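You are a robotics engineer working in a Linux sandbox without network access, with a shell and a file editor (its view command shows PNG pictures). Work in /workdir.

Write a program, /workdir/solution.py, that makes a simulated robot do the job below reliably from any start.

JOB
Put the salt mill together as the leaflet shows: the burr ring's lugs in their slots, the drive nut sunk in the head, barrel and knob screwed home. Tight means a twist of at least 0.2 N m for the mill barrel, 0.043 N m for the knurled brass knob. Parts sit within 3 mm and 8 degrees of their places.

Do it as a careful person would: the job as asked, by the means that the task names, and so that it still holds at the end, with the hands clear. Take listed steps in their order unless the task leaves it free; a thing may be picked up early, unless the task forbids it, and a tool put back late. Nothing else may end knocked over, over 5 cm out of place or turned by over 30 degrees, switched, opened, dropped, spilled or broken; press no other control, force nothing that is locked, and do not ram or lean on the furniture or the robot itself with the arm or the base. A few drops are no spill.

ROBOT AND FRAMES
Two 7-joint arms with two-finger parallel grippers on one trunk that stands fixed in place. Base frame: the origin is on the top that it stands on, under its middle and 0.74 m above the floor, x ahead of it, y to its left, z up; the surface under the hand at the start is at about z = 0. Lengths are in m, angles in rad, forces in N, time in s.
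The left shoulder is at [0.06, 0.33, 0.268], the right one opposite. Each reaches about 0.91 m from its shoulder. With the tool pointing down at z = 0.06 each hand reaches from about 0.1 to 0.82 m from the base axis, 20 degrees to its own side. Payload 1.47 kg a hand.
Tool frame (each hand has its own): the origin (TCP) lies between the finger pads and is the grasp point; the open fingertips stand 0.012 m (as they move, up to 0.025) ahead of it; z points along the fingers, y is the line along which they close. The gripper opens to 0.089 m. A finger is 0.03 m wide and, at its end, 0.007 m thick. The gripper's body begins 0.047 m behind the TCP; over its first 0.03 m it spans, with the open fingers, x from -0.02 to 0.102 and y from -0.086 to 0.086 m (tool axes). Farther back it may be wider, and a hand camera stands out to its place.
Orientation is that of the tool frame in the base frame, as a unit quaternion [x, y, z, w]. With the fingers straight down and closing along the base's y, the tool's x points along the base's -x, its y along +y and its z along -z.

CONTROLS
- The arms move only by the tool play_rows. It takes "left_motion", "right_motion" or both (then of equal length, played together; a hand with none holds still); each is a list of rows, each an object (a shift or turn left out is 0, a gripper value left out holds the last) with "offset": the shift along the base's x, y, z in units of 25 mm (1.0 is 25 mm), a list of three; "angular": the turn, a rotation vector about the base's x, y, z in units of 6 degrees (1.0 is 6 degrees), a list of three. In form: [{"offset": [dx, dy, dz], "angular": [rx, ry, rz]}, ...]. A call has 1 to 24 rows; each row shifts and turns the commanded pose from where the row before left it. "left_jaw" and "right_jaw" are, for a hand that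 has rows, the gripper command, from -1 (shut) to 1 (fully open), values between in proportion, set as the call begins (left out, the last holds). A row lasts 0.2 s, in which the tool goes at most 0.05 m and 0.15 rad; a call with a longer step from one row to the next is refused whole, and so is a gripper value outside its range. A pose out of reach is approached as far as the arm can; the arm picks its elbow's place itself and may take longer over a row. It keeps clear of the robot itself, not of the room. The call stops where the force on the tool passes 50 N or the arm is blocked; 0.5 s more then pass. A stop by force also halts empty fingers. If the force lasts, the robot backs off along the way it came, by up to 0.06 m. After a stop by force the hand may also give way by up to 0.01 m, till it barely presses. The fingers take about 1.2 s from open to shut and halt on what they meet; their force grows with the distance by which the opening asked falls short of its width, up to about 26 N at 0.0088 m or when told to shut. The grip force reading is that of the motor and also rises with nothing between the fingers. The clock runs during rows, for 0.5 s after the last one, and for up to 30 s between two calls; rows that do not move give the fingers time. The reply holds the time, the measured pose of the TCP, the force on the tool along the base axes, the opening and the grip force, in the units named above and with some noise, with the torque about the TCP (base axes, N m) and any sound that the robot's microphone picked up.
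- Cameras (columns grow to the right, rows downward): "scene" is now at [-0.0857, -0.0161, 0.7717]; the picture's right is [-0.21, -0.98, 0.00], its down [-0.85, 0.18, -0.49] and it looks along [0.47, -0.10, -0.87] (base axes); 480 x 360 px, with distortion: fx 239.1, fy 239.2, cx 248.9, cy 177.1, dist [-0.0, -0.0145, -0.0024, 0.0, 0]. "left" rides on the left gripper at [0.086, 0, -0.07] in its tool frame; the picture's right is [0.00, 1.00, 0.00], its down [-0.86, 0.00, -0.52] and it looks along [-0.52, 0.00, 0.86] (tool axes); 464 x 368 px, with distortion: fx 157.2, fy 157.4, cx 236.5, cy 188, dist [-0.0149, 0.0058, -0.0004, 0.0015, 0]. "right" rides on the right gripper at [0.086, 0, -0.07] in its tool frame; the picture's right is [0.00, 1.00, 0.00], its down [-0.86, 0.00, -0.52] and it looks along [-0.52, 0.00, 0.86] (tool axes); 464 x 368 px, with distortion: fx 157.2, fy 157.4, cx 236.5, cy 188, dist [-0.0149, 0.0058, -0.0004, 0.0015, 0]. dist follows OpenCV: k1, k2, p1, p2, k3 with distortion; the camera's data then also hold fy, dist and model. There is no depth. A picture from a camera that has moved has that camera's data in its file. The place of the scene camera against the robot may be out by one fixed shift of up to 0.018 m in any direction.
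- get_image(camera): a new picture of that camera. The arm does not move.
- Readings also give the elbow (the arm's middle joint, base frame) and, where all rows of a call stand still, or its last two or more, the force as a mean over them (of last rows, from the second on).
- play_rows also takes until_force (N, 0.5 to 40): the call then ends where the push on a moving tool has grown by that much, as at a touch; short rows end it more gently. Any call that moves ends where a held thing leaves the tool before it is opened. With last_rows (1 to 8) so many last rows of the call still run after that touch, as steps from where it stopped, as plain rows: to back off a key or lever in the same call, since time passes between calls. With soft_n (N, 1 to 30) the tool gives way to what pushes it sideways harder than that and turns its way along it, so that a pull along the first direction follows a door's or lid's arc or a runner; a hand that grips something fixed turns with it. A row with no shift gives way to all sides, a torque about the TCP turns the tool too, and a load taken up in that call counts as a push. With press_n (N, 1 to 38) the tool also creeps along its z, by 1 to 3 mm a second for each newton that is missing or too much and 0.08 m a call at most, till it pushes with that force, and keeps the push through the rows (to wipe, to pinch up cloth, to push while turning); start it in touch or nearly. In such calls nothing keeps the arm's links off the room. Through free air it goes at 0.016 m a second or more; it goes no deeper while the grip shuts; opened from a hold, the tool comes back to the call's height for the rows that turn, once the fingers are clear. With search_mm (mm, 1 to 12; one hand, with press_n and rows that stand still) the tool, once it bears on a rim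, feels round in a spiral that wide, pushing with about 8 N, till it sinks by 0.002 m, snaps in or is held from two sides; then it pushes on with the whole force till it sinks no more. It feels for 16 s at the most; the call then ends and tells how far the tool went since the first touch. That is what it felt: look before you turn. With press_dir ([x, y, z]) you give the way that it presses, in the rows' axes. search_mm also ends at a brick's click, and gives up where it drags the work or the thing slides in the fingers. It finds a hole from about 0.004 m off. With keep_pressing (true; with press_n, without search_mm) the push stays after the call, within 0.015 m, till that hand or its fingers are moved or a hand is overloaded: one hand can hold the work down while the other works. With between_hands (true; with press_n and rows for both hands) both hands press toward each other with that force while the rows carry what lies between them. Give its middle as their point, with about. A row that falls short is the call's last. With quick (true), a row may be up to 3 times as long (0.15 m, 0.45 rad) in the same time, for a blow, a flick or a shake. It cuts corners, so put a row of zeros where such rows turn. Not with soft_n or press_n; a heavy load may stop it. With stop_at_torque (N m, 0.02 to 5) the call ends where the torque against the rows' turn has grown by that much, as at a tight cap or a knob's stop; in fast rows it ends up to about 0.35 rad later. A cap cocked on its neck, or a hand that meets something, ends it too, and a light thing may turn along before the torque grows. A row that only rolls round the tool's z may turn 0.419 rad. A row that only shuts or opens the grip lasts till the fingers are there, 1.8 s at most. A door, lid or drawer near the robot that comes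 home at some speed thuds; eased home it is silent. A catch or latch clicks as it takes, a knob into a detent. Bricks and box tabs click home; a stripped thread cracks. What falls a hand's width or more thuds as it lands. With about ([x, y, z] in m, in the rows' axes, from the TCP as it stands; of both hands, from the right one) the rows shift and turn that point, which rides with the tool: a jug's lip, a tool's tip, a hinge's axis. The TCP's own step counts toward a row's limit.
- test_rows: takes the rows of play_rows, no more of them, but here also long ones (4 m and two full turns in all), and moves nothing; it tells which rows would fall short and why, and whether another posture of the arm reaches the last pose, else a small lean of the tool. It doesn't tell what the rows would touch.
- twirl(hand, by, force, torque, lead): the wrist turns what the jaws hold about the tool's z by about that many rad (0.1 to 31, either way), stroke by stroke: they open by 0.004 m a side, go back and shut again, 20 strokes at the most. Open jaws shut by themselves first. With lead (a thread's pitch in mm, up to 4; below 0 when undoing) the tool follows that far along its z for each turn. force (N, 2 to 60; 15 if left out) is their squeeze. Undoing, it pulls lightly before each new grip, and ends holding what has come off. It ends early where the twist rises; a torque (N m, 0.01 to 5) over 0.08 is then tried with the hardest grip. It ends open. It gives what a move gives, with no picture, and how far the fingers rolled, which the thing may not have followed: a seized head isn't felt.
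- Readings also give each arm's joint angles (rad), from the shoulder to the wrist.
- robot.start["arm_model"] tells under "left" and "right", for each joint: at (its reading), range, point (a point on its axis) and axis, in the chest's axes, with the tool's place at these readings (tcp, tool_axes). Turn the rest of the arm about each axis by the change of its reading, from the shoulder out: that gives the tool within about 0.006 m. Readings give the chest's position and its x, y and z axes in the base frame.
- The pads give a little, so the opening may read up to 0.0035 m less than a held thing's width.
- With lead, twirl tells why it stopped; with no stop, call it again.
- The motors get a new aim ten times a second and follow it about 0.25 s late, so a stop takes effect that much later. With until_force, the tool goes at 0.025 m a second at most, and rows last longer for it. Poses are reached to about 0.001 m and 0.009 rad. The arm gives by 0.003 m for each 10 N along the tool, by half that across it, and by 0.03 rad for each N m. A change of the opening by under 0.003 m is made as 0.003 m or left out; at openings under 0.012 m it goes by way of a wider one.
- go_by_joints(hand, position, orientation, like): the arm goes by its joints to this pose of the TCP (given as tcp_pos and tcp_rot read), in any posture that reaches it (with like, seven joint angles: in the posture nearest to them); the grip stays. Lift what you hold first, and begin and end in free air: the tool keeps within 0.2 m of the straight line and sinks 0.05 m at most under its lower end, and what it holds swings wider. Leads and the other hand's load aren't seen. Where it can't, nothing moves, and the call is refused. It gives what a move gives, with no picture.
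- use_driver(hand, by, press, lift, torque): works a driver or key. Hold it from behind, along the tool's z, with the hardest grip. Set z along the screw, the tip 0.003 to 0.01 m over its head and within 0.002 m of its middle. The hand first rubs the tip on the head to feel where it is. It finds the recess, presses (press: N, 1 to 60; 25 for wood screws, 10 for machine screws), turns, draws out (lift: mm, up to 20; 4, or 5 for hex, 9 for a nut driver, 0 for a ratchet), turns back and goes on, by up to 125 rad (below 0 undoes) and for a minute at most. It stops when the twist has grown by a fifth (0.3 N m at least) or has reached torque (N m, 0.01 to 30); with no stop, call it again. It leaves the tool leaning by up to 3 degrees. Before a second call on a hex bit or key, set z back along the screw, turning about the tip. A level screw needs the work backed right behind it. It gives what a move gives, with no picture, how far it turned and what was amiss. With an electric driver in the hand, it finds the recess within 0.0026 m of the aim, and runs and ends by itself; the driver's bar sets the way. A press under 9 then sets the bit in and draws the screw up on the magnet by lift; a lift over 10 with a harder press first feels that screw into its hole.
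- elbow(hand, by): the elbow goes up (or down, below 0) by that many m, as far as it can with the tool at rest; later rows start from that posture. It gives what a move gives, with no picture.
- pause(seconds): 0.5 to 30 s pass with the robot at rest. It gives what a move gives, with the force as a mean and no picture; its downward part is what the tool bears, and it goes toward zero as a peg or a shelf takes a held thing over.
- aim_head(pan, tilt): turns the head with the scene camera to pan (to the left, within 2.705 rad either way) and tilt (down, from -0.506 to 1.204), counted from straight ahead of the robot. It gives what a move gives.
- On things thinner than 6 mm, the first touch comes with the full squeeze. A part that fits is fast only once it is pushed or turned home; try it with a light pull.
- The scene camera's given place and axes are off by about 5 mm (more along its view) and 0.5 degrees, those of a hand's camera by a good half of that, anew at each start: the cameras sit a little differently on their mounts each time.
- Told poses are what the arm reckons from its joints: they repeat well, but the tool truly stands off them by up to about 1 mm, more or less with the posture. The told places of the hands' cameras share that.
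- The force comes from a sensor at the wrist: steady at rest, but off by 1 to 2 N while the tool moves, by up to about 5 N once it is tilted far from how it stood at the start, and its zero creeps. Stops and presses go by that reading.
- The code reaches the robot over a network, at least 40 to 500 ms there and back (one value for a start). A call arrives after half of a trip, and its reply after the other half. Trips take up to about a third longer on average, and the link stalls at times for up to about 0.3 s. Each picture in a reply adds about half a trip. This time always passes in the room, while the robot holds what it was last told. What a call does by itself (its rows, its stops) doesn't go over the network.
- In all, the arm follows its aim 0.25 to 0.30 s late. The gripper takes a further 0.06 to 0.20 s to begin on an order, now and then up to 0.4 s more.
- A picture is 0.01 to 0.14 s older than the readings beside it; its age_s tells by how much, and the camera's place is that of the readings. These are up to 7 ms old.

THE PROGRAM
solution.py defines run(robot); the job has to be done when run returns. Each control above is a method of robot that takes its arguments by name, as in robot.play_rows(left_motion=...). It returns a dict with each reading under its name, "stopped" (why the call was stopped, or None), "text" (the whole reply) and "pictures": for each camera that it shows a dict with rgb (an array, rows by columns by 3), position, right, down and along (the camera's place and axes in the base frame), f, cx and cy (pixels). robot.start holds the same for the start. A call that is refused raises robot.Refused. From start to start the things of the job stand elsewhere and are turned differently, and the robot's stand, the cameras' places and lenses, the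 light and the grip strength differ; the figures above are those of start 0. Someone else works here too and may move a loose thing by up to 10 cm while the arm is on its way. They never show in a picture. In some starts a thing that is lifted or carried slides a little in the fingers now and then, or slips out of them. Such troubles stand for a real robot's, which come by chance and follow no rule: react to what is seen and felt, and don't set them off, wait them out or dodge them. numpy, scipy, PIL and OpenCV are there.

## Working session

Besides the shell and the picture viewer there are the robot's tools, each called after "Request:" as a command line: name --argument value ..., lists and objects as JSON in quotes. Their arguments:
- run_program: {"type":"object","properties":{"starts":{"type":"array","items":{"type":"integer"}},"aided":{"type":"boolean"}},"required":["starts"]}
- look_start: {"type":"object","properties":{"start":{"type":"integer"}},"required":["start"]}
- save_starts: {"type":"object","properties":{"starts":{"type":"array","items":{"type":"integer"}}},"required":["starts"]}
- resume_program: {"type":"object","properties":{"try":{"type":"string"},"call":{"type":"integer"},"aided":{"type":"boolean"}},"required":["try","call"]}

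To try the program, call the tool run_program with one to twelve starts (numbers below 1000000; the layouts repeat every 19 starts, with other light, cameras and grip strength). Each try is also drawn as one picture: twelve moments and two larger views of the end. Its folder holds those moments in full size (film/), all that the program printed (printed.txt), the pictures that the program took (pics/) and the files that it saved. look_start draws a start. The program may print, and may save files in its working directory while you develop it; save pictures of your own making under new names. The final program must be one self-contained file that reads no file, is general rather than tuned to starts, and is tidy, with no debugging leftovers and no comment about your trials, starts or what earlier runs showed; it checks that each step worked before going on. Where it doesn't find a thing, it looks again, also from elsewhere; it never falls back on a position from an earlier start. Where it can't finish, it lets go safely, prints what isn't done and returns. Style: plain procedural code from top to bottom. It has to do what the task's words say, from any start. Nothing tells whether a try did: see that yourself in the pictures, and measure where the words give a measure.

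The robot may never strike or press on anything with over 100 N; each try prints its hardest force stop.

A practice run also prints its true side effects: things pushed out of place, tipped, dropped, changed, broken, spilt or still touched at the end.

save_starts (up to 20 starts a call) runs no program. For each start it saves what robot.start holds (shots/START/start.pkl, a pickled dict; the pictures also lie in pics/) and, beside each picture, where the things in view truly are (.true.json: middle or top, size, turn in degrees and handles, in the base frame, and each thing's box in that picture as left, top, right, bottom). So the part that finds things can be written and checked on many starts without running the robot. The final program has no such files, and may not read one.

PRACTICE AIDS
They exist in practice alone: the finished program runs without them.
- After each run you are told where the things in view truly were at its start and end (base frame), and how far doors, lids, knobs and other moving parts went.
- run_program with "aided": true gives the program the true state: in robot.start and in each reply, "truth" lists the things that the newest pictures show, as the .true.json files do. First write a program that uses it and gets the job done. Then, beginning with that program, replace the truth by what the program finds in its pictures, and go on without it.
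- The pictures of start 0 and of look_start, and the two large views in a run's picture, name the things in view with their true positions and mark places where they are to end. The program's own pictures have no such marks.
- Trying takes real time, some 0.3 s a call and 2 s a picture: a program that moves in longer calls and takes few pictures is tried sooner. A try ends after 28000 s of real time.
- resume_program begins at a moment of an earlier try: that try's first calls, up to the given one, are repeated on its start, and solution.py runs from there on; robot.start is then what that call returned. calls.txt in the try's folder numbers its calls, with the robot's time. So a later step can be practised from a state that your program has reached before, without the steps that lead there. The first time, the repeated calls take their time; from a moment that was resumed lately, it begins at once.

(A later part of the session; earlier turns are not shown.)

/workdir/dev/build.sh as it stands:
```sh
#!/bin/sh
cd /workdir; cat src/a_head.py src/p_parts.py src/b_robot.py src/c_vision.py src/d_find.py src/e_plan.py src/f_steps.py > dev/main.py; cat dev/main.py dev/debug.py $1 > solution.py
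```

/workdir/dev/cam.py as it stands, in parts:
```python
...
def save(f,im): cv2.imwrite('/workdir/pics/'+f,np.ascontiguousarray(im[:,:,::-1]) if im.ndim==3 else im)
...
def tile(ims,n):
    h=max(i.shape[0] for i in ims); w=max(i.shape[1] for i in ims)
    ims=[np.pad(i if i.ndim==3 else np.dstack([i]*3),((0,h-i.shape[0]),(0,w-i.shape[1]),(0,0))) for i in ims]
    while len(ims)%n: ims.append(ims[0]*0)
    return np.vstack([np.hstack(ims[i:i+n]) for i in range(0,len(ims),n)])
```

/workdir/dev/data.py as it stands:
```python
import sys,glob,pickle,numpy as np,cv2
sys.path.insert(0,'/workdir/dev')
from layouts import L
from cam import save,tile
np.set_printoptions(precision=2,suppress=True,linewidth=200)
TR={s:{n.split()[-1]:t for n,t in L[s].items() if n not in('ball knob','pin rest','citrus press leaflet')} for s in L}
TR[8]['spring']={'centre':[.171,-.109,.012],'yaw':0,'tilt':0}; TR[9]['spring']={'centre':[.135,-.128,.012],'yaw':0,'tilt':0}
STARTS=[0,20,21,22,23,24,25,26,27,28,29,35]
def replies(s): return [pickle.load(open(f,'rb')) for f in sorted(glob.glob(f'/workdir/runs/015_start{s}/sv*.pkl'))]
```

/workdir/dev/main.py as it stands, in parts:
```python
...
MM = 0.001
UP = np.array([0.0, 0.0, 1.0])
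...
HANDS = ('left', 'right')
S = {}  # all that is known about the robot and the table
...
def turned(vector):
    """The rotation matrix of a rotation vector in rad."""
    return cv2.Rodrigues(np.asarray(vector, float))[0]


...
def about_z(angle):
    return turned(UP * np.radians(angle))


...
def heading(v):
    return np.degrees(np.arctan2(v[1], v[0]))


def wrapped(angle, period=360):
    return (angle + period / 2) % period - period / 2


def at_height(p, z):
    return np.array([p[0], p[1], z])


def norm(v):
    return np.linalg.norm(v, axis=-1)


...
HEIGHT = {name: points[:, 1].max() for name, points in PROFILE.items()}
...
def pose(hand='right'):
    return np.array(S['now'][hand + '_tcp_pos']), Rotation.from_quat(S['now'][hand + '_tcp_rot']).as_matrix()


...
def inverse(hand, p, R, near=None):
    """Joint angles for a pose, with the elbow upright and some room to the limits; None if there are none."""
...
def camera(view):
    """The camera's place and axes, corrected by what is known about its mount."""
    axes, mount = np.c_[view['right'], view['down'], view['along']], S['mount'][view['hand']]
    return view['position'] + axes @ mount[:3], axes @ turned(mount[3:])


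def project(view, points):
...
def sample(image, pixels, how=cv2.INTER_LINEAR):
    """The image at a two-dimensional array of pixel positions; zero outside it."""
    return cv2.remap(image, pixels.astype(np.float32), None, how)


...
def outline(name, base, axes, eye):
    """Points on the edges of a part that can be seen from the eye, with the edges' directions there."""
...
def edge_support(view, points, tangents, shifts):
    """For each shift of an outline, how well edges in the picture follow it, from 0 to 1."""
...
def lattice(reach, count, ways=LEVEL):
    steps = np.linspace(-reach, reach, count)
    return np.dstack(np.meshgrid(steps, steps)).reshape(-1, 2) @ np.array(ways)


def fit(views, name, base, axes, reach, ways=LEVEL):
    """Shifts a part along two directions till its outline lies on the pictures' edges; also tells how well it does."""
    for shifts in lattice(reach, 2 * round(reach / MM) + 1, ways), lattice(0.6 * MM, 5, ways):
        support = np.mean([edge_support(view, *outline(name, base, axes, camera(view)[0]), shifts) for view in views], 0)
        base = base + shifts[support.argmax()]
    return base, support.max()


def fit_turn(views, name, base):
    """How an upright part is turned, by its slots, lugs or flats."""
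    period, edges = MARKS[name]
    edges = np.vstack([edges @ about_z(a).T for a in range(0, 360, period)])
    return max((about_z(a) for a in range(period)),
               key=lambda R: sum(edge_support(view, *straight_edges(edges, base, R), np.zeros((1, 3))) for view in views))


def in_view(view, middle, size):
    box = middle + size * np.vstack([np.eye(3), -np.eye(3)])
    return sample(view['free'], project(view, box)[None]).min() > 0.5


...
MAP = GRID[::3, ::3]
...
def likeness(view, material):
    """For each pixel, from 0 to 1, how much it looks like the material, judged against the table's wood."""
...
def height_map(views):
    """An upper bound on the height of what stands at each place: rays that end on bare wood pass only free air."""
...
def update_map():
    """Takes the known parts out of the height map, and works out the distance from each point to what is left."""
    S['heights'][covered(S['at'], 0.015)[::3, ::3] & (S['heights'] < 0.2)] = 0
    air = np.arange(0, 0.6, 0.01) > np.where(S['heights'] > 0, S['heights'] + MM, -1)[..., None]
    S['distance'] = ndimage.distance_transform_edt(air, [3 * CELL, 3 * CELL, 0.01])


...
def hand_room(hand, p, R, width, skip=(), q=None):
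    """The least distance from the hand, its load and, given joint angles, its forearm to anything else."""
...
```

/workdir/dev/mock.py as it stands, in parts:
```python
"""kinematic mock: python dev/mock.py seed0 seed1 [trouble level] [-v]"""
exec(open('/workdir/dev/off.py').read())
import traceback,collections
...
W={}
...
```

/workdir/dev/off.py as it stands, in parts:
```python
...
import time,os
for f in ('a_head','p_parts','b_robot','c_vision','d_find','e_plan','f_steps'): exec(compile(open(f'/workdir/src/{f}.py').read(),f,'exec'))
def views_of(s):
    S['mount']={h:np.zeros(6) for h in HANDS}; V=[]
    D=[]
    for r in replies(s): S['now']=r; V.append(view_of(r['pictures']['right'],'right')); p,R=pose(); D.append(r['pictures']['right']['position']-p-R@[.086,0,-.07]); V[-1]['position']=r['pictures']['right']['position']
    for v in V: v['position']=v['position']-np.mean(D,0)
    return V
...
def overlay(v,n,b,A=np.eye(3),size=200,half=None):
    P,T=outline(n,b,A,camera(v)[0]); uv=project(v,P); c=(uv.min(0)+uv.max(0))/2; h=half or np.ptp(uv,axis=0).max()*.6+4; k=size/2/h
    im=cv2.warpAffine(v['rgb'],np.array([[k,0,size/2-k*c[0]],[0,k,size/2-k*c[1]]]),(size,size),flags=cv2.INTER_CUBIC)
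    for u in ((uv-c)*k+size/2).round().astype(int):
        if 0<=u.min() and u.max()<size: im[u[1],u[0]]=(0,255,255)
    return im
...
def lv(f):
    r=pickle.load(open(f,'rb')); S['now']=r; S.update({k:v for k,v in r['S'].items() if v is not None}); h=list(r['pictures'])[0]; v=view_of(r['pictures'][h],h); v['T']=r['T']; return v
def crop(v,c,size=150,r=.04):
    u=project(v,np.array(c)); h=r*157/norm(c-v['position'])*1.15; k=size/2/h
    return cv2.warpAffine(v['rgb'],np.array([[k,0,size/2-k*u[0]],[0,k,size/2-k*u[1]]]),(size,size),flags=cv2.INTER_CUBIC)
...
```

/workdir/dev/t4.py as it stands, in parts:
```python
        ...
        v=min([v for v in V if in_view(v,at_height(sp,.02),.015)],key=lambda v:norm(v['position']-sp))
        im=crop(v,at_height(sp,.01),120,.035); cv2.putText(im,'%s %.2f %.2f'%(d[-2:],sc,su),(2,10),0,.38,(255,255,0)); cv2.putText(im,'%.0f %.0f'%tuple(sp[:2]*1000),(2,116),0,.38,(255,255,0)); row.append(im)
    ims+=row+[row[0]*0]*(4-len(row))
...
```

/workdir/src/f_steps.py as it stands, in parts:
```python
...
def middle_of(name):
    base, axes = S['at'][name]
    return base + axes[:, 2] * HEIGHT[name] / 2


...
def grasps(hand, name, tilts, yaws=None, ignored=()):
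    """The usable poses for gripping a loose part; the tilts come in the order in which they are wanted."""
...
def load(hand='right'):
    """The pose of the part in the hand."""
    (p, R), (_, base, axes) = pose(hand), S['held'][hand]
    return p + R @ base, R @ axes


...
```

```bash
cd /workdir; cat > /tmp/a.py <<'E'
exec(open('/workdir/dev/off.py').read())
ims=[];E=[]
for f in sorted(glob.glob('/workdir/runs/01[89]_*/*_[3]_measure_mill.pkl')):
    v=lv(f); t=v['T']['foot']; c=at_height(t['centre'],0); c,s=fit([v],'foot',c,np.eye(3),.003)
    e=wrapped(heading(fit_turn([v],'foot',c)[:,0])-t['yaw'],180); E.append(round(e))
    A=about_z(t['yaw']); g=c+.03*UP+lattice(.032,170).reshape(170,170,3)@A.T
    im=sample(v['rgb'],project(v,g),cv2.INTER_CUBIC).copy(); cv2.putText(im,'%d z%d'%(e,v['position'][2]*1000),(0,12),0,.45,(255,255,255)); ims.append(im)
print(E); save('v.png',tile(ims[:21],7))
E
python /tmp/a.py
```

```text
[0, 15, -1, -1, -3, 27, -37, 28, -75, -27, 3, 0, 0, 1, -1, 0, 1, -65, -30]
```

View /workdir/pics/v.png

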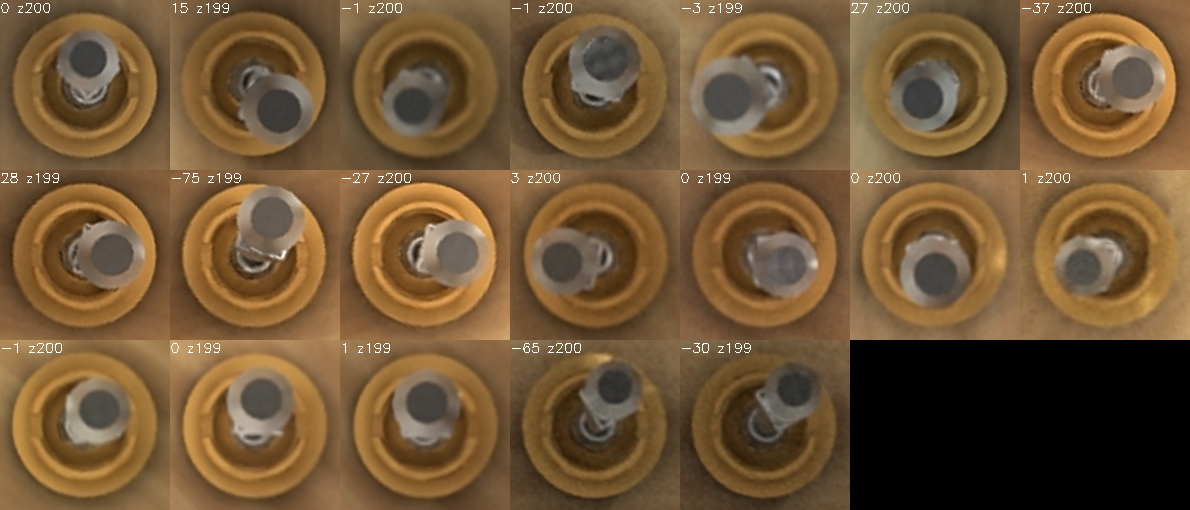

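```bash
cd /workdir; cat > /tmp/a.py <<'E'
exec(open('/workdir/dev/off.py').read())
D=[]
for f in sorted(glob.glob('/workdir/runs/01[89]_*/*_[123]_measure_mill.pkl')):
    v=lv(f); t=v['T']['foot']; c=at_height(t['centre'],0); c,s=fit([v],'foot',c,np.eye(3),.003)
    a=np.radians(np.arange(360)+t['yaw']); r=np.arange(12,28,.5)*MM
    g=c+.03*UP+r[:,None,None]*np.c_[np.cos(a),np.sin(a),0*a]
    px=project(v,g); D.append((f[-30:-17],sample(v['colour'],px),sample(likeness(v,'brass'),px),sample(v['rgb'].astype(np.float32),px,cv2.INTER_CUBIC),sample(likeness(v,'grey'),px)))
pickle.dump(D,open('/tmp/slots.pkl','wb'))
ims=[]
for k in '123':
    m=np.mean([d[3] for d in D if d[0][-1]==k],0); ims.append(cv2.resize(np.uint8(np.clip((m-m.mean((0,1)))*3+128,0,255)),None,fx=3,fy=4))
save('v.png',np.vstack(ims)); print(len(D))
E
python /tmp/a.py
```

```text
66
```

View /workdir/pics/v.png

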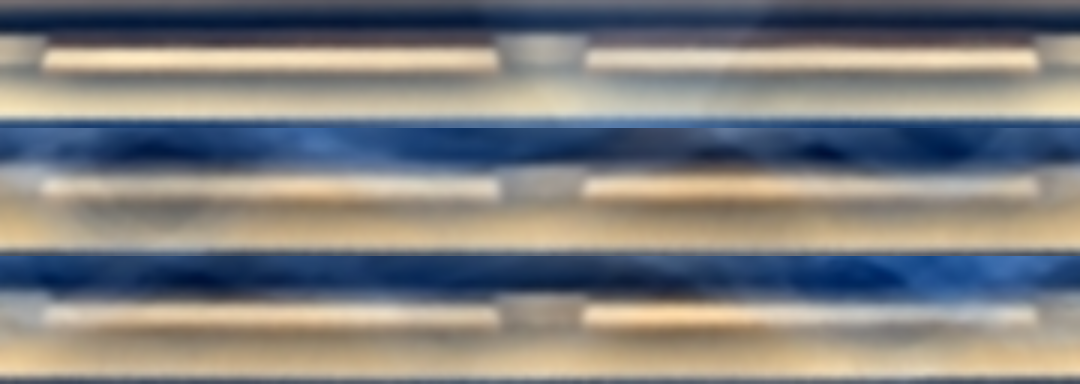

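```bash
cd /workdir; cat > /tmp/a.py <<'E'
exec(open('/workdir/dev/off.py').read())
D=pickle.load(open('/tmp/slots.pkl','rb'))
for clip in(.08,.15,.3):
  for w in (4,6):
    E=[];M=[]
    for n,col,br,rgb,grey in D:
        g=col[14:16,:,0].mean(0); ok=br[14:16].mean(0)>.3
        g=ndimage.uniform_filter1d(g,w+1,mode='wrap'); ok=ndimage.minimum_filter1d(ok,3*w+1,mode='wrap')
        step=np.tanh((np.roll(g,-w)-np.roll(g,w))/clip)*ok
        sc=(np.roll(step,-15)-np.roll(step,15)).reshape(2,180).sum(0)
        E.append(wrapped(sc.argmax(),180)); d=abs(wrapped(np.arange(180),180)); M.append(sc[d<5].max()-sc[d>12].max())
    print(clip,w,np.sort(np.abs(E))[-6:],np.sort(M)[:6].round(2))
E
python /tmp/a.py
```

```text
0.08 4 [2. 2. 2. 3. 3. 5.] [0.41 0.59 0.78 0.8  0.82 0.83]
0.08 6 [3. 3. 3. 4. 4. 7.] [0.51 0.58 0.63 0.64 0.71 0.8 ]
0.15 4 [2. 2. 2. 2. 2. 5.] [0.51 0.51 0.69 0.71 0.74 0.74]
0.15 6 [2. 2. 2. 2. 3. 7.] [0.49 0.57 0.68 0.71 0.74 0.75]
0.3 4 [1. 1. 1. 1. 1. 2.] [0.31 0.35 0.39 0.42 0.43 0.44]
0.3 6 [2. 2. 2. 2. 2. 2.] [0.28 0.32 0.35 0.43 0.46 0.48]
```

```bash
cd /workdir; cat > dev/ed.py <<'E'
class F:
    def __init__(s,f): s.f='/workdir/'+f; s.s=open(s.f).read()
    def __call__(s,a,b):
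        assert s.s.count(a)==1,(s.s.count(a),a); s.s=s.s.replace(a,b); open(s.f,'w').write(s.s)
H,P,B,C,D,E,T=[F('src/%s.py'%n) for n in('a_head','p_parts','b_robot','c_vision','d_find','e_plan','f_steps')]
M=F('dev/mock.py'); G=F('dev/debug.py')
E
python - <<'E'
exec(open('/workdir/dev/ed.py').read())
P("""MARKS = {'foot': (180, [((15.8, 5, 30), (19.9, 5, 30)), ((19.9, 5, 30), (19.9, 5, 19))]),
         'ring':""","MARKS = {'ring':")
C("by its slots, lugs or flats","by its lugs or flats")
D('''def layer(views''','''def find_slots(view, base):
    """How the foot is turned: its two slots are darker gaps in the bright top of its collar."""
    pixels = project(view, np.array([[base + about_z(a) @ [0.0193, 0, HEIGHT['foot']] for a in range(360)]]))
    light = ndimage.uniform_filter1d(sample(view['colour'], pixels)[0, :, 0], 5, mode='wrap')
    brass = ndimage.minimum_filter1d(sample(likeness(view, 'brass'), pixels)[0], 13, mode='wrap') > 0.3
    brighter = np.tanh((np.roll(light, -4) - np.roll(light, 4)) / 0.3) * brass
    return about_z((np.roll(brighter, -15) - np.roll(brighter, 15)).reshape(2, 180).sum(0).argmax())


def layer(views''')
T("fit_turn([view], name, found[0]) if seen and len(S['done']) < 4 else slots","find_slots(view, found[0]) if seen and name == 'foot' else slots")
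M("def fit_turn(","def find_slots(v,b): return about_z(heading(W['P']['foot'][1][:,0])%180)\ndef fit_turn(")
E
grep -E "cand spindle" runs/019_start8/log.txt | cut -c1-120; cat > /tmp/a.py <<'E'
exec(open('/workdir/dev/off.py').read())
ims=[]
for f in sorted(glob.glob('/workdir/runs/01[89]_*/*_1_check_before_lowering.pkl')):
    v=lv(f); b,A=load(); p,R=pose(); g=b+A[:,2]*.1; sc=[]
    for a in range(-12,13):
        Q=turned(R[:,1]*np.radians(a)); sc.append(edge_support(v,*outline('spindle',g+Q@(b-g),Q@A,camera(v)[0]),lattice(.002,5,(R[:,1]/3,UP))).max())
    a=np.argmax(sc)-12; Q=turned(R[:,1]*np.radians(a))
    print(f[-44:-26],v['T']['spindle']['tilt'],a,np.round(sc[::2],2))
    if v['T']['spindle']['tilt']>1 or len(ims)<1: ims.append(overlay(v,'spindle',g+Q@(b-g),Q@A,230,45))
for f in sorted(glob.glob('/workdir/runs/019_start8/*_1_look_closely.pkl'))[:1]:
    v=lv(f); ims.append(cv2.resize(v['rgb'][:230,120:350],(230,230)))
save('v.png',tile(ims,6))
E
python /tmp/a.py
```

```text
  cand spindle [ 352.14 -177.63] lean 90 sc 0.51 su 0.50 q 0.33 (352,-178 y-75 t90 z17)
  cand spindle [255.36 231.47] lean 93 sc 0.40 su 0.12 q 0.07 (352,-178 y-75 t90 z17)
  cand spindle [674.22 117.97] lean 93 sc 0.21 su 0.18 q 0.07 (352,-178 y-75 t90 z17)
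  cand spindle [576.92 328.43] lean 90 sc 0.18 su 0.24 q 0.08 (352,-178 y-75 t90 z17)
  cand spindle [ 235.84 -124.52] lean 93 sc 0.25 su 0.12 q 0.05 (352,-178 y-75 t90 z17)
  cand spindle [ 359.6  -216.82] lean 93 sc 0.25 su 0.19 q 0.08 (352,-178 y-75 t90 z17)
  cand spindle [ 352.04 -178.03] lean 90 sc 0.41 su 0.50 q 0.29 (352,-178 y-75 t90 z17)
  cand spindle [ 336.78 -177.04] lean 93 sc 0.26 su 0.17 q 0.08 (352,-178 y-75 t90 z17)
  cand spindle [ 237.15 -124.7 ] lean 93 sc 0.25 su 0.11 q 0.05 (352,-178 y-75 t90 z17)
  cand spindle [ 358.55 -215.24] lean 93 sc 0.25 su 0.18 q 0.08 (352,-178 y-75 t90 z17)
  cand spindle [ 280.19 -247.03] lean 93 sc 0.25 su 0.09 q 0.04 (352,-178 y-75 t90 z17)
  cand spindle [ 352.34 -178.53] lean 90 sc 0.20 su 0.49 q 0.19 (352,-178 y-75 t90 z17)
  cand spindle [ 217.61 -116.5 ] lean 93 sc 0.25 su 0.10 q 0.04 (352,-178 y-75 t90 z17)
  cand spindle [ 236.05 -125.08] lean 93 sc 0.25 su 0.11 q 0.05 (352,-178 y-75 t90 z17)
  cand spindle [ 364.05 -217.09] lean 93 sc 0.25 su 0.19 q 0.08 (352,-178 y-75 t90 z17)
  cand spindle [ 278.89 -248.43] lean 93 sc 0.25 su 0.09 q 0.04 (352,-178 y-75 t90 z17)
/018_start0/0105_1 0 1 [0.39 0.4  0.44 0.48 0.49 0.51 0.56 0.53 0.51 0.48 0.49 0.46 0.4 ]
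018_start20/0115_1 0 0 [0.53 0.54 0.58 0.6  0.6  0.59 0.61 0.59 0.52 0.48 0.47 0.43 0.4 ]
018_start21/0092_1 1 0 [0.37 0.39 0.44 0.44 0.43 0.51 0.58 0.53 0.52 0.52 0.47 0.37 0.28]
018_start22/0107_1 0 0 [0.43 0.45 0.49 0.51 0.53 0.54 0.57 0.54 0.51 0.47 0.44 0.41 0.37]
018_start26/0105_1 0 0 [0.47 0.48 0.5  0.51 0.54 0.56 0.58 0.55 0.51 0.49 0.47 0.44 0.44]
018_start30/0090_1 0 -2 [0.46 0.47 0.51 0.5  0.57 0.58 0.58 0.56 0.55 0.53 0.46 0.41 0.36]
/019_start1/0107_1 4 -4 [0.33 0.35 0.41 0.43 0.44 0.43 0.38 0.32 0.3  0.28 0.27 0.26 0.25]
/019_start1/0159_1 4 -2 [0.32 0.33 0.38 0.42 0.43 0.43 0.39 0.33 0.3  0.28 0.27 0.26 0.26]
019_start10/0109_1 0 0 [0.35 0.38 0.39 0.4  0.48 0.52 0.53 0.51 0.42 0.36 0.34 0.33 0.32]
019_start12/0107_1 0 0 [0.31 0.34 0.37 0.39 0.44 0.51 0.52 0.51 0.44 0.38 0.35 0.32 0.32]
019_start13/0107_1 0 0 [0.35 0.38 0.38 0.41 0.47 0.49 0.5  0.47 0.41 0.37 0.35 0.33 0.32]
019_start15/0109_1 4 -4 [0.38 0.41 0.43 0.45 0.54 0.53 0.5  0.47 0.46 0.41 0.38 0.37 0.36]
019_start15/0161_1 5 -4 [0.43 0.44 0.46 0.55 0.56 0.55 0.52 0.48 0.42 0.4  0.38 0.36 0.36]
019_start16/0111_1 0 -1 [0.25 0.28 0.3  0.33 0.4  0.43 0.43 0.39 0.37 0.3  0.28 0.26 0.26]
019_start17/0246_1 0 1 [0.3  0.31 0.33 0.36 0.42 0.47 0.48 0.47 0.38 0.34 0.32 0.31 0.29]
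019_start18/0105_1 0 -1 [0.31 0.34 0.36 0.38 0.45 0.47 0.47 0.43 0.36 0.33 0.3  0.29 0.28]
/019_start2/0082_1 0 0 [0.34 0.37 0.38 0.41 0.49 0.51 0.51 0.47 0.43 0.37 0.35 0.33 0.34]
/019_start3/0107_1 0 0 [0.33 0.35 0.36 0.38 0.43 0.47 0.48 0.45 0.42 0.35 0.33 0.32 0.32]
/019_start7/0107_1 0 -2 [0.32 0.34 0.36 0.38 0.44 0.46 0.46 0.43 0.38 0.35 0.33 0.32 0.31]
```

View /workdir/pics/v.png

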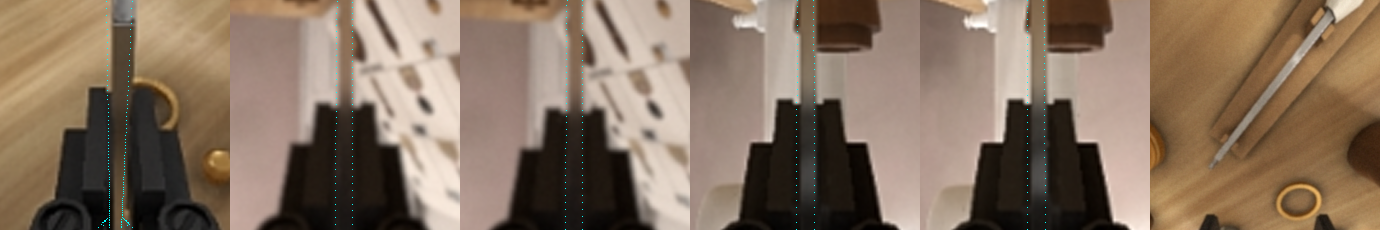

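```bash
cd /workdir; cat > /tmp/a.py <<'E'
exec(open('/workdir/dev/off.py').read())
ims=[]
for f in sorted(glob.glob('/workdir/runs/01[89]_*/*_1_check_before_lowering.pkl')):
    v=lv(f); b,A=load(); p,R=pose(); g=b+A[:,2]*.1; sc=[]; an=np.arange(-12,12.1,.25)
    for a in an:
        Q=turned(R[:,1]*np.radians(a)); P,T=outline('spindle',g+Q@(b-g),Q@A,camera(v)[0]); k=P[:,2]<b[2]+.026; sc.append(edge_support(v,P[k],T[k],np.outer([-.001,-.0005,0,.0005,.001],R[:,1])).max())
    a=an[np.argmax(sc)]; Q=turned(R[:,1]*np.radians(a)); t=v['T']['spindle']
    print(f[-44:-26],'tool tilt %.0f'%np.degrees(np.arctan2(-R[2,0],-R[2,2])),t['tilt'],a,'%.2f %.2f'%(max(sc),sc[48]),'dz %.1f'%((t['centre'][2]-b[2]-.0815)*1000))
    P,T=outline('spindle',g+Q@(b-g),Q@A,camera(v)[0]); ims.append(crop(v,b+.012*UP,130,.025))
for f in sorted(glob.glob('/workdir/runs/019_start8/*_1_look_closely.pkl'))[:1]:
    v=lv(f); b,A=S['at']['spindle']; ims.append(crop(v,b+.012*A[:,2],130,.04)); v['rgb']=np.uint8(np.dstack([likeness(v,'white')]*3)*255); ims.append(crop(v,b+.012*A[:,2],130,.04))
save('v.png',tile(ims,11))
E
python /tmp/a.py
```

```text
/018_start0/0105_1 tool tilt -75 0 0.25 0.29 0.28 dz 0.1
018_start20/0115_1 tool tilt -75 0 -8.5 0.31 0.20 dz 0.3
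018_start21/0092_1 tool tilt -75 1 -8.25 0.31 0.27 dz -3.5
018_start22/0107_1 tool tilt -75 0 0.0 0.20 0.20 dz 0.2
018_start26/0105_1 tool tilt 72 0 -2.0 0.41 0.31 dz 0.4
018_start30/0090_1 tool tilt -75 0 -8.5 0.29 0.23 dz 0.8
/019_start1/0107_1 tool tilt 52 4 -5.0 0.45 0.22 dz 0.6
/019_start1/0159_1 tool tilt 52 4 -4.25 0.44 0.24 dz 0.5
019_start10/0109_1 tool tilt 52 0 -0.75 0.57 0.54 dz 0.0
019_start12/0107_1 tool tilt 52 0 -0.25 0.58 0.58 dz -0.7
019_start13/0107_1 tool tilt 52 0 -1.25 0.46 0.40 dz -0.8
019_start15/0109_1 tool tilt 52 4 -1.75 0.47 0.40 dz -3.5
019_start15/0161_1 tool tilt 52 5 -3.0 0.53 0.31 dz -1.5
019_start16/0111_1 tool tilt 52 0 -1.0 0.50 0.45 dz -0.4
019_start17/0246_1 tool tilt 52 0 -0.75 0.56 0.54 dz 0.3
019_start18/0105_1 tool tilt 52 0 -1.5 0.51 0.43 dz 1.0
/019_start2/0082_1 tool tilt 52 0 -1.25 0.49 0.41 dz -0.3
/019_start3/0107_1 tool tilt 52 0 -0.5 0.47 0.46 dz -0.4
/019_start7/0107_1 tool tilt 52 0 -1.0 0.41 0.37 dz -0.5
```

View /workdir/pics/v.png

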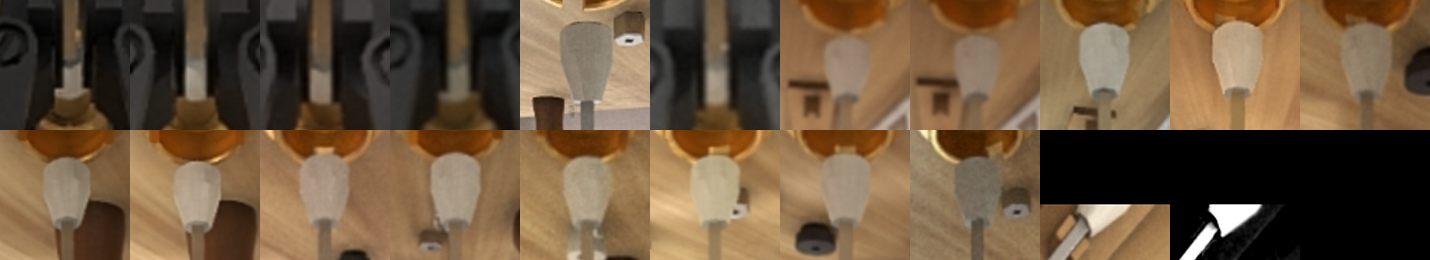

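```bash
cd /workdir; grep -A4 "PRE spindle" runs/019_start15/log.txt | tail -24 | grep -v "^--" | cut -c1-150| head -16; for s in 1 3 12; do echo == $s; grep -E "^(PRE|TROUBLE)|cand (spindle|knob|nut)|left the" runs/019_start$s/log.txt | tail -9 | cut -c1-150; done; cat dev/md.py
```

```text
PRE spindle [ 344.56 -208.89    6.76] yaw -75 true (344,-209 y-66 t93 z-8) oblique [-0.11  0.39 -0.  ] 0.66
  239 t370 r fetch/take/lower_round [ 321.3 -123.6   26.7] y-74 t-2 F -0.2 0.2 0.3 Mz 0.0 w22.1 q3 -0.0 q7 -1.3  
  240 t372 r take/shut_on/set_jaws [ 321.4 -123.6   26.9] y-74 t-2 F 0.0 0.3 0.4 Mz 0.01 w19.2 q3 -0.0 q7 -1.3  
TROUBLE ['foot'] the grip on the spindle failed
  241 t373 r free_hands/set_jaws [ 321.4 -123.7   26.8] y-74 t-2 F 0.0 0.3 0.2 Mz 0.01 w32.8 q3 -0.0 q7 -1.3  
PRE spindle [ 345.8  -209.03    6.76] yaw -74 true (345,-209 y6 t93 z-10) oblique [1.25 0.35 0.04] 0.62
  270 t412 r fetch/take/lower_round [ 321.9 -124.7   26.3] y-74 t-2 F 0.1 0.5 0.3 Mz 0.0 w20.8 q3 0.0 q7 -1.3  
  271 t414 r take/shut_on/set_jaws [ 322.  -124.8   26.4] y-74 t-2 F 0.3 0.5 0.4 Mz 0.0 w19.2 q3 0.0 q7 -1.3  
TROUBLE ['foot'] the grip on the spindle failed
  272 t415 r free_hands/set_jaws [ 321.9 -124.8   26.4] y-74 t-2 F 0.2 0.5 0.3 Mz 0.01 w32.8 q3 0.0 q7 -1.3  
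PRE spindle [ 345.66 -209.19    6.76] yaw -75 true (345,-209 y6 t93 z-10) oblique [1.18 0.63 0.04] 0.63
  301 t453 r fetch/take/lower_round [ 322.7 -124.3   26.2] y-75 t-2 F 0.4 0.6 0.6 Mz 0.01 w21.1 q3 0.0 q7 -1.3  
  302 t455 r take/shut_on/set_jaws [ 322.5 -124.5   26.3] y-75 t-2 F 0.3 0.2 0.5 Mz 0.01 w19.2 q3 0.0 q7 -1.3  
TROUBLE ['foot'] the grip on the spindle failed
  303 t456 r free_hands/set_jaws [ 322.5 -124.5   26.2] y-75 t-2 F 0.1 0.3 0.4 Mz 0.01 w32.8 q3 0.0 q7 -1.3  
PRE spindle [ 345.96 -209.19    6.76] yaw -75 true (345,-209 y5 t93 z-10) oblique [1.25 0.34 0.04] 0.64
== 1
  cand nut [457.7 223.7] lean 0 sc 0.88 su 0.51 q 0.48 (458,224 y30 t0 z0)
  cand spindle [175.67 -18.88] lean 93 sc 0.44 su 0.48 q 0.29 (176,-19 y-121 t93 z-8)
  cand spindle [173.36 -30.51] lean 93 sc 0.25 su 0.47 q 0.21 (176,-19 y-121 t93 z-8)
TROUBLE ['foot'] the hands cannot get at the spindle
  cand spindle [147.05 -66.19] lean 93 sc 0.31 su 0.12 q 0.06 (176,-19 y-121 t93 z-8)
  cand spindle [128.96 -92.09] lean 93 sc 0.30 su 0.04 q 0.02 (176,-19 y-121 t93 z-8)
  cand spindle [168.09 -66.45] lean 93 sc 0.28 su 0.25 q 0.12 (176,-19 y-121 t93 z-8)
  cand spindle [173.13 -33.71] lean 93 sc 0.27 su 0.40 q 0.18 (176,-19 y-121 t93 z-8)
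TROUBLE ['foot'] the hands cannot get at the spindle
== 3
TROUBLE ['nut'] the hands cannot get at the knob
  cand knob [503.4   6. ] lean 132 sc 1.07 su 0.51 q 0.53 (503,6 y-64 t132 z-6)
TROUBLE ['nut'] the hands cannot get at the knob
  cand knob [503.3   6.1] lean 132 sc 1.09 su 0.52 q 0.55 (503,6 y-64 t132 z-6)
TROUBLE ['nut'] the hands cannot get at the knob
  cand knob [503.4   6. ] lean 132 sc 1.08 su 0.53 q 0.56 (503,6 y-64 t132 z-6)
TROUBLE ['nut'] the hands cannot get at the knob
  cand knob [503.6   6. ] lean 132 sc 1.09 su 0.52 q 0.55 (503,6 y-64 t132 z-6)
TROUBLE ['nut'] the hands cannot get at the knob
== 12
TROUBLE ['head'] the hands cannot get at the nut
  cand nut [489.7  26. ] lean 90 sc 0.83 su 0.57 q 0.51 (490,27 y33 t90 z0)
TROUBLE ['head'] the hands cannot get at the nut
  cand nut [489.7  26.3] lean 90 sc 0.83 su 0.56 q 0.50 (490,27 y33 t90 z0)
TROUBLE ['head'] the hands cannot get at the nut
  cand nut [489.7  26.3] lean 90 sc 0.83 su 0.57 q 0.51 (490,27 y33 t90 z0)
TROUBLE ['head'] the hands cannot get at the nut
  cand nut [489.7  26.3] lean 90 sc 0.83 su 0.56 q 0.50 (490,27 y33 t90 z0)
TROUBLE ['head'] the hands cannot get at the nut
import sys; sys.argv+=['']
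src=open('/workdir/dev/mock.py').read().split("if __name__")[0]; exec(src)
seen=collections.Counter()
def tilt_of(R): return round(np.degrees(np.arctan2(-R[2,0],-R[2,2])))
_g=grasps
def grasps(hand,name,tilts,*a):
    global ranked
    if name==sys.argv[3] and not upright(name) and tilts and seen[name]<int(sys.argv[4]):
        seen[name]+=1; _r=ranked
        def ranked(hand,options,width,skip):
            u=_r(hand,options,width,skip); m={tilt_of(R):k for k,p,R,q in u}
            _print(hand,middle_of(name)[:2],'dir %.0f lean %.0f'%(heading(S['at'][name][1][:,2]),np.degrees(np.arccos(S['at'][name][1][2,2]))),*['%d:%.0f,%s,%s'%(tilt_of(R),hand_room(hand,p,R,width,skip)*1000,'ik' if inverse(hand,p,R) is not None else '--','%.1f'%m[tilt_of(R)] if tilt_of(R) in m else '') for p,R,_ in options[:8]]); return u
        u=_g(hand,name,tilts,*a); ranked=_r; return u
    return _g(hand,name,tilts,*a)
trial(int(sys.argv[1]),float(sys.argv[2]))
```

```bash
cd /workdir; cat >> dev/off.py <<'E'
def state(run,pick=-1):
    """loads the real state at a picture of a run; also stores the height map for the mock"""
    st=pickle.load(open('/workdir/shots/0/start.pkl','rb')); fs=sorted(glob.glob(f'/workdir/runs/{run}/*.pkl'))
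    S['arm']={h:{k:np.array(v,float) for k,v in st['arm_model'][h].items()} for h in HANDS}
    V=[lv(f) for f in fs[:12]]; lv([f for f in fs if 'overview' not in f][0]); S['heights']=height_map(V); H=S['heights'].copy(); update_map()
    v=lv(fs[pick] if isinstance(pick,int) else [f for f in fs if pick in f][0]); S['fallen']=set(); return v,H
def tilt_of(R): return round(np.degrees(np.arctan2(-R[2,0],-R[2,2])))
E
cat > /tmp/a.py <<'E'
exec(open('/workdir/dev/off.py').read())
ims=[]
for s in (1,3,10,16,17,18):
    v,H=state('019_start%d'%s); pickle.dump(H,open('/workdir/dev/H/H_019_start%d.pkl'%s,'wb'))
_r=ranked
for s,name in((1,'spindle'),(3,'knob'),(12,'nut')):
    v,H=state('019_start%d'%s); ims.append(lv(sorted(glob.glob('/workdir/runs/019_start%d/*closely.pkl'%s))[-1])['rgb'])
    def ranked(hand,options,width,skip):
        u=_r(hand,options,width,skip); m={tilt_of(R):k for k,p,R,q in u}
        print(hand,middle_of(name)[:2],'dir %.0f'%(heading(S['at'][name][1][:,2])),*['%d:%.0f,%s,%s'%(tilt_of(R),hand_room(hand,p,R,width,skip)*1000,'ik' if inverse(hand,p,R) is not None else '--','%.1f'%m[tilt_of(R)] if tilt_of(R) in m else '') for p,R,_ in options[:8]]); return u
    for h in HANDS: grasps(h,name,(-52, -45, 38, -35, 28, -2, 2))
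    j=int((middle_of(name)[1]+.76)/.006); print(MAP[88:108,j,0].round(3)[[0,-1]],(S['heights'][88:108,j]*100).round())
save('v.png',tile(ims,3))
E
python /tmp/a.py; ls dev/H
```

```text
left [ 0.17 -0.03] dir 75 -52:-7,ik, -45:-7,ik, 38:-7,ik, -35:-7,ik, 28:-7,ik, -2:-6,ik, 2:-6,ik,
right [ 0.17 -0.03] dir 75 -52:-7,--, -45:-7,--, 38:-7,ik, -35:-7,--, 28:-7,ik, -2:-6,ik, 2:-6,ik,
[0.49 0.6 ] [ 0.  0.  0.  0.  0.  0.  1.  2.  4.  5.  6.  7.  8. 10. 11. 12. 13. 14. 16. 17.]
left [0.5  0.01] dir -84 -52:-18,ik, -45:-18,ik, 38:-17,ik, -35:-17,ik, 28:-16,ik, -2:-11,ik, 2:-11,ik,
right [0.5  0.01] dir -84 -52:-18,ik, -45:-18,ik, 38:-17,ik, -35:-17,ik, 28:-16,ik, -2:-11,ik, 2:-11,ik,
[0.49 0.6 ] [ 0.  0.  0.  0.  0.  0.  1.  2.  4.  5.  6.  7.  8. 10. 11. 12. 13. 14. 16. 17.]
left [0.49 0.03] dir -137 -52:-25,ik, -45:-30,ik, 38:-32,ik, -35:-31,ik, 28:-26,ik, -2:-5,ik, 2:-0,ik,
right [0.49 0.03] dir -137 -52:-25,ik, -45:-30,ik, 38:-32,--, -35:-31,ik, 28:-26,--, -2:-5,ik, 2:-0,--,
[0.49 0.6 ] [0. 0. 0. 0. 0. 0. 0. 0. 0. 0. 0. 0. 0. 0. 0. 0. 0. 0. 0. 0.]
H_016_start0.pkl
H_017_start21.pkl
H_017_start23.pkl
H_017_start24.pkl
H_017_start25.pkl
H_017_start26.pkl
H_017_start27.pkl
H_017_start28.pkl
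H_017_start30.pkl
H_017_start31.pkl
H_017_start32.pkl
H_017_start33.pkl
H_017_start34.pkl
H_019_start1.pkl
H_019_start10.pkl
H_019_start16.pkl
H_019_start17.pkl
H_019_start18.pkl
H_019_start3.pkl
```

View /workdir/pics/v.png

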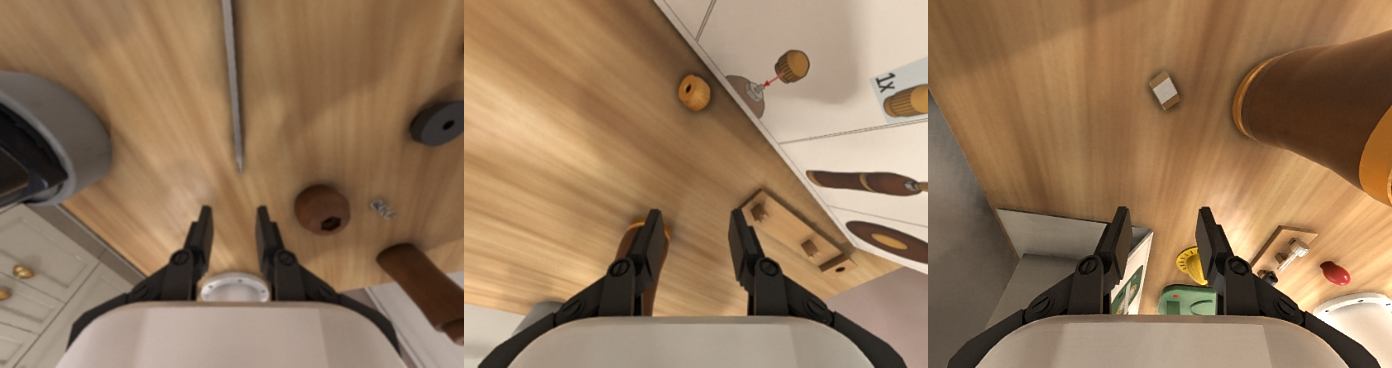

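```bash
cd /workdir; cat > /tmp/a.py <<'E'
exec(open('/workdir/dev/off.py').read())
v=lv(sorted(glob.glob('/workdir/runs/019_start1/*.pkl'))[-1])
for n in S['at']: print(n,(S['at'][n][0]*1000).round(),S['at'][n][1][:,2].round(1),end='; ')
E
python /tmp/a.py; grep -E "^(PRE|TROUBLE)|cand (spring|band)" runs/019_start1/log.txt | cut -c1-130|tail -22
```

```text
rest [160. -79.  27.] [0.3 1.  0. ]; mill [430.  34.   0.] [0. 0. 1.]; head [ 227. -169.    0.] [0. 0. 1.]; barrel [ 335. -319.    0.] [0. 0. 1.]; band [ 418. -171.    0.] [0. 0. 1.]; ring [335. 105.   0.] [0. 0. 1.]; bush [ 332. -110.    0.] [0. 0. 1.]; knob [353. -58.   0.] [0. 0. 1.]; nut [458. 224.   0.] [0. 0. 1.]; spring [ 296. -196.    0.] [0. 0. 1.]; spindle [ 152. -109.   11.] [ 0.3  1.  -0.1];   cand band [276.73 -24.67] lean 0 sc 0.54 su 0.57 q 0.39 (274,-22 y-151 t0 z0)
  cand band [273.7 -21.7] lean 0 sc 0.77 su 0.53 q 0.45 (274,-22 y-151 t0 z0)
  cand spring [ 296. -195.] lean 0 sc 0.81 su 0.45 q 0.40 (296,-196 y170 t0 z0)
PRE foot [  97.26 -149.4    15.  ] yaw 35 true (97,-150 y34 t0 z0) oblique [ 0.28 -0.05 -0.1 ] 0.41
PRE spindle [ 440.23 -145.93   27.  ] yaw 98 true (441,-146 y-82 t90 z17) oblique [-1.02 -0.17 -0.79] 0.59
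TROUBLE ['foot'] the spindle sticks 9 mm above its seat
TROUBLE ['foot'] the spindle sticks 9 mm above its seat
PRE spindle [181.12  -4.04  27.  ] yaw 74 true (176,-19 y-121 t93 z-8) oblique [-9.61  0.12  2.56] 0.42
TROUBLE ['foot'] the spindle is no longer where it was
PRE spindle [181.98  -0.32  27.  ] yaw 75 true (176,-19 y-121 t93 z-8) oblique [-8.32 -0.02  2.23] 0.38
TROUBLE ['foot'] the spindle is no longer where it was
  cand band [273.7 -22. ] lean 0 sc 1.21 su 0.60 q 0.67 (274,-22 y-151 t0 z0)
PRE band [273.7 -22.    4. ] yaw 0 true (274,-22 y-151 t0 z0) oblique [-0.41  0.11 -0.  ] 0.63
  cand band [ 418.46 -171.22] lean 0 sc 0.41 su 0.51 q 0.30 (420,-170 y-148 t15 z-2)
  cand spring [ 296.  -195.6] lean 0 sc 0.73 su 0.37 q 0.31 (296,-196 y170 t0 z0)
TROUBLE ['foot'] the hands cannot get at the spindle
TROUBLE ['foot'] the hands cannot get at the spindle
```

```bash
cd /workdir; cat > /tmp/a.py <<'E'
exec(open('/workdir/dev/off.py').read())
print(TR[3]['rest'])
ims=[]
V=[lv(f) for f in sorted(glob.glob('/workdir/runs/019_start3/*_[2-9]_*.pkl'))[:110]]
b,A=S['at']['rest']; u=A[:,2]; w=np.cross(UP,u); c=at_height(b+.04*u,.01)
V=[v for v in V if in_view(v,c+.08*u,.015) and in_view(v,c-.08*u,.015)]
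top=min(V,key=lambda v:norm((v['position']-c)[:2])+.3*v['position'][2]); side=min(V,key=lambda v:v['position'][2]+abs((v['position']-c)@u)*.5)
print((top['position']-c)*1000,(side['position']-c)*1000)
a=np.arange(-70,170,.25)*MM
g=at_height(b,.008)+a[None,:,None]*u+np.arange(-30,30,.25)[:,None,None]*MM*w; ims.append(sample(top['rgb'],project(top,g),cv2.INTER_CUBIC))
g=at_height(b,0)+a[None,:,None]*u+np.arange(45,-15,-.25)[:,None,None]*MM*UP; ims.append(sample(side['rgb'],project(side,g),cv2.INTER_CUBIC))
im=np.vstack(ims); im[:240:40,::40]=(0,255,255); im[260::40,::40]=(0,255,255); im[:,280]=(0,255,0)
im=np.maximum(im,cv2.dilate(np.uint8((im==(0,255,255)).all(2)),np.ones((3,3)))[...,None]*np.uint8([0,255,255]))
save('v.png',im)
E
python /tmp/a.py
```

```text
{'name': 'spindle rest', 'centre': [0.455, -0.207, 0.014], 'size': [0.205, 0.04, 0.028], 'yaw': -90.0, 'tilt': 0, 'foot_top_z': [0.0, 0.028], 'box': [212, 161, 300, 180]}
[-22.18  72.15 210.9 ] [-51.46 261.8   90.7 ]
```

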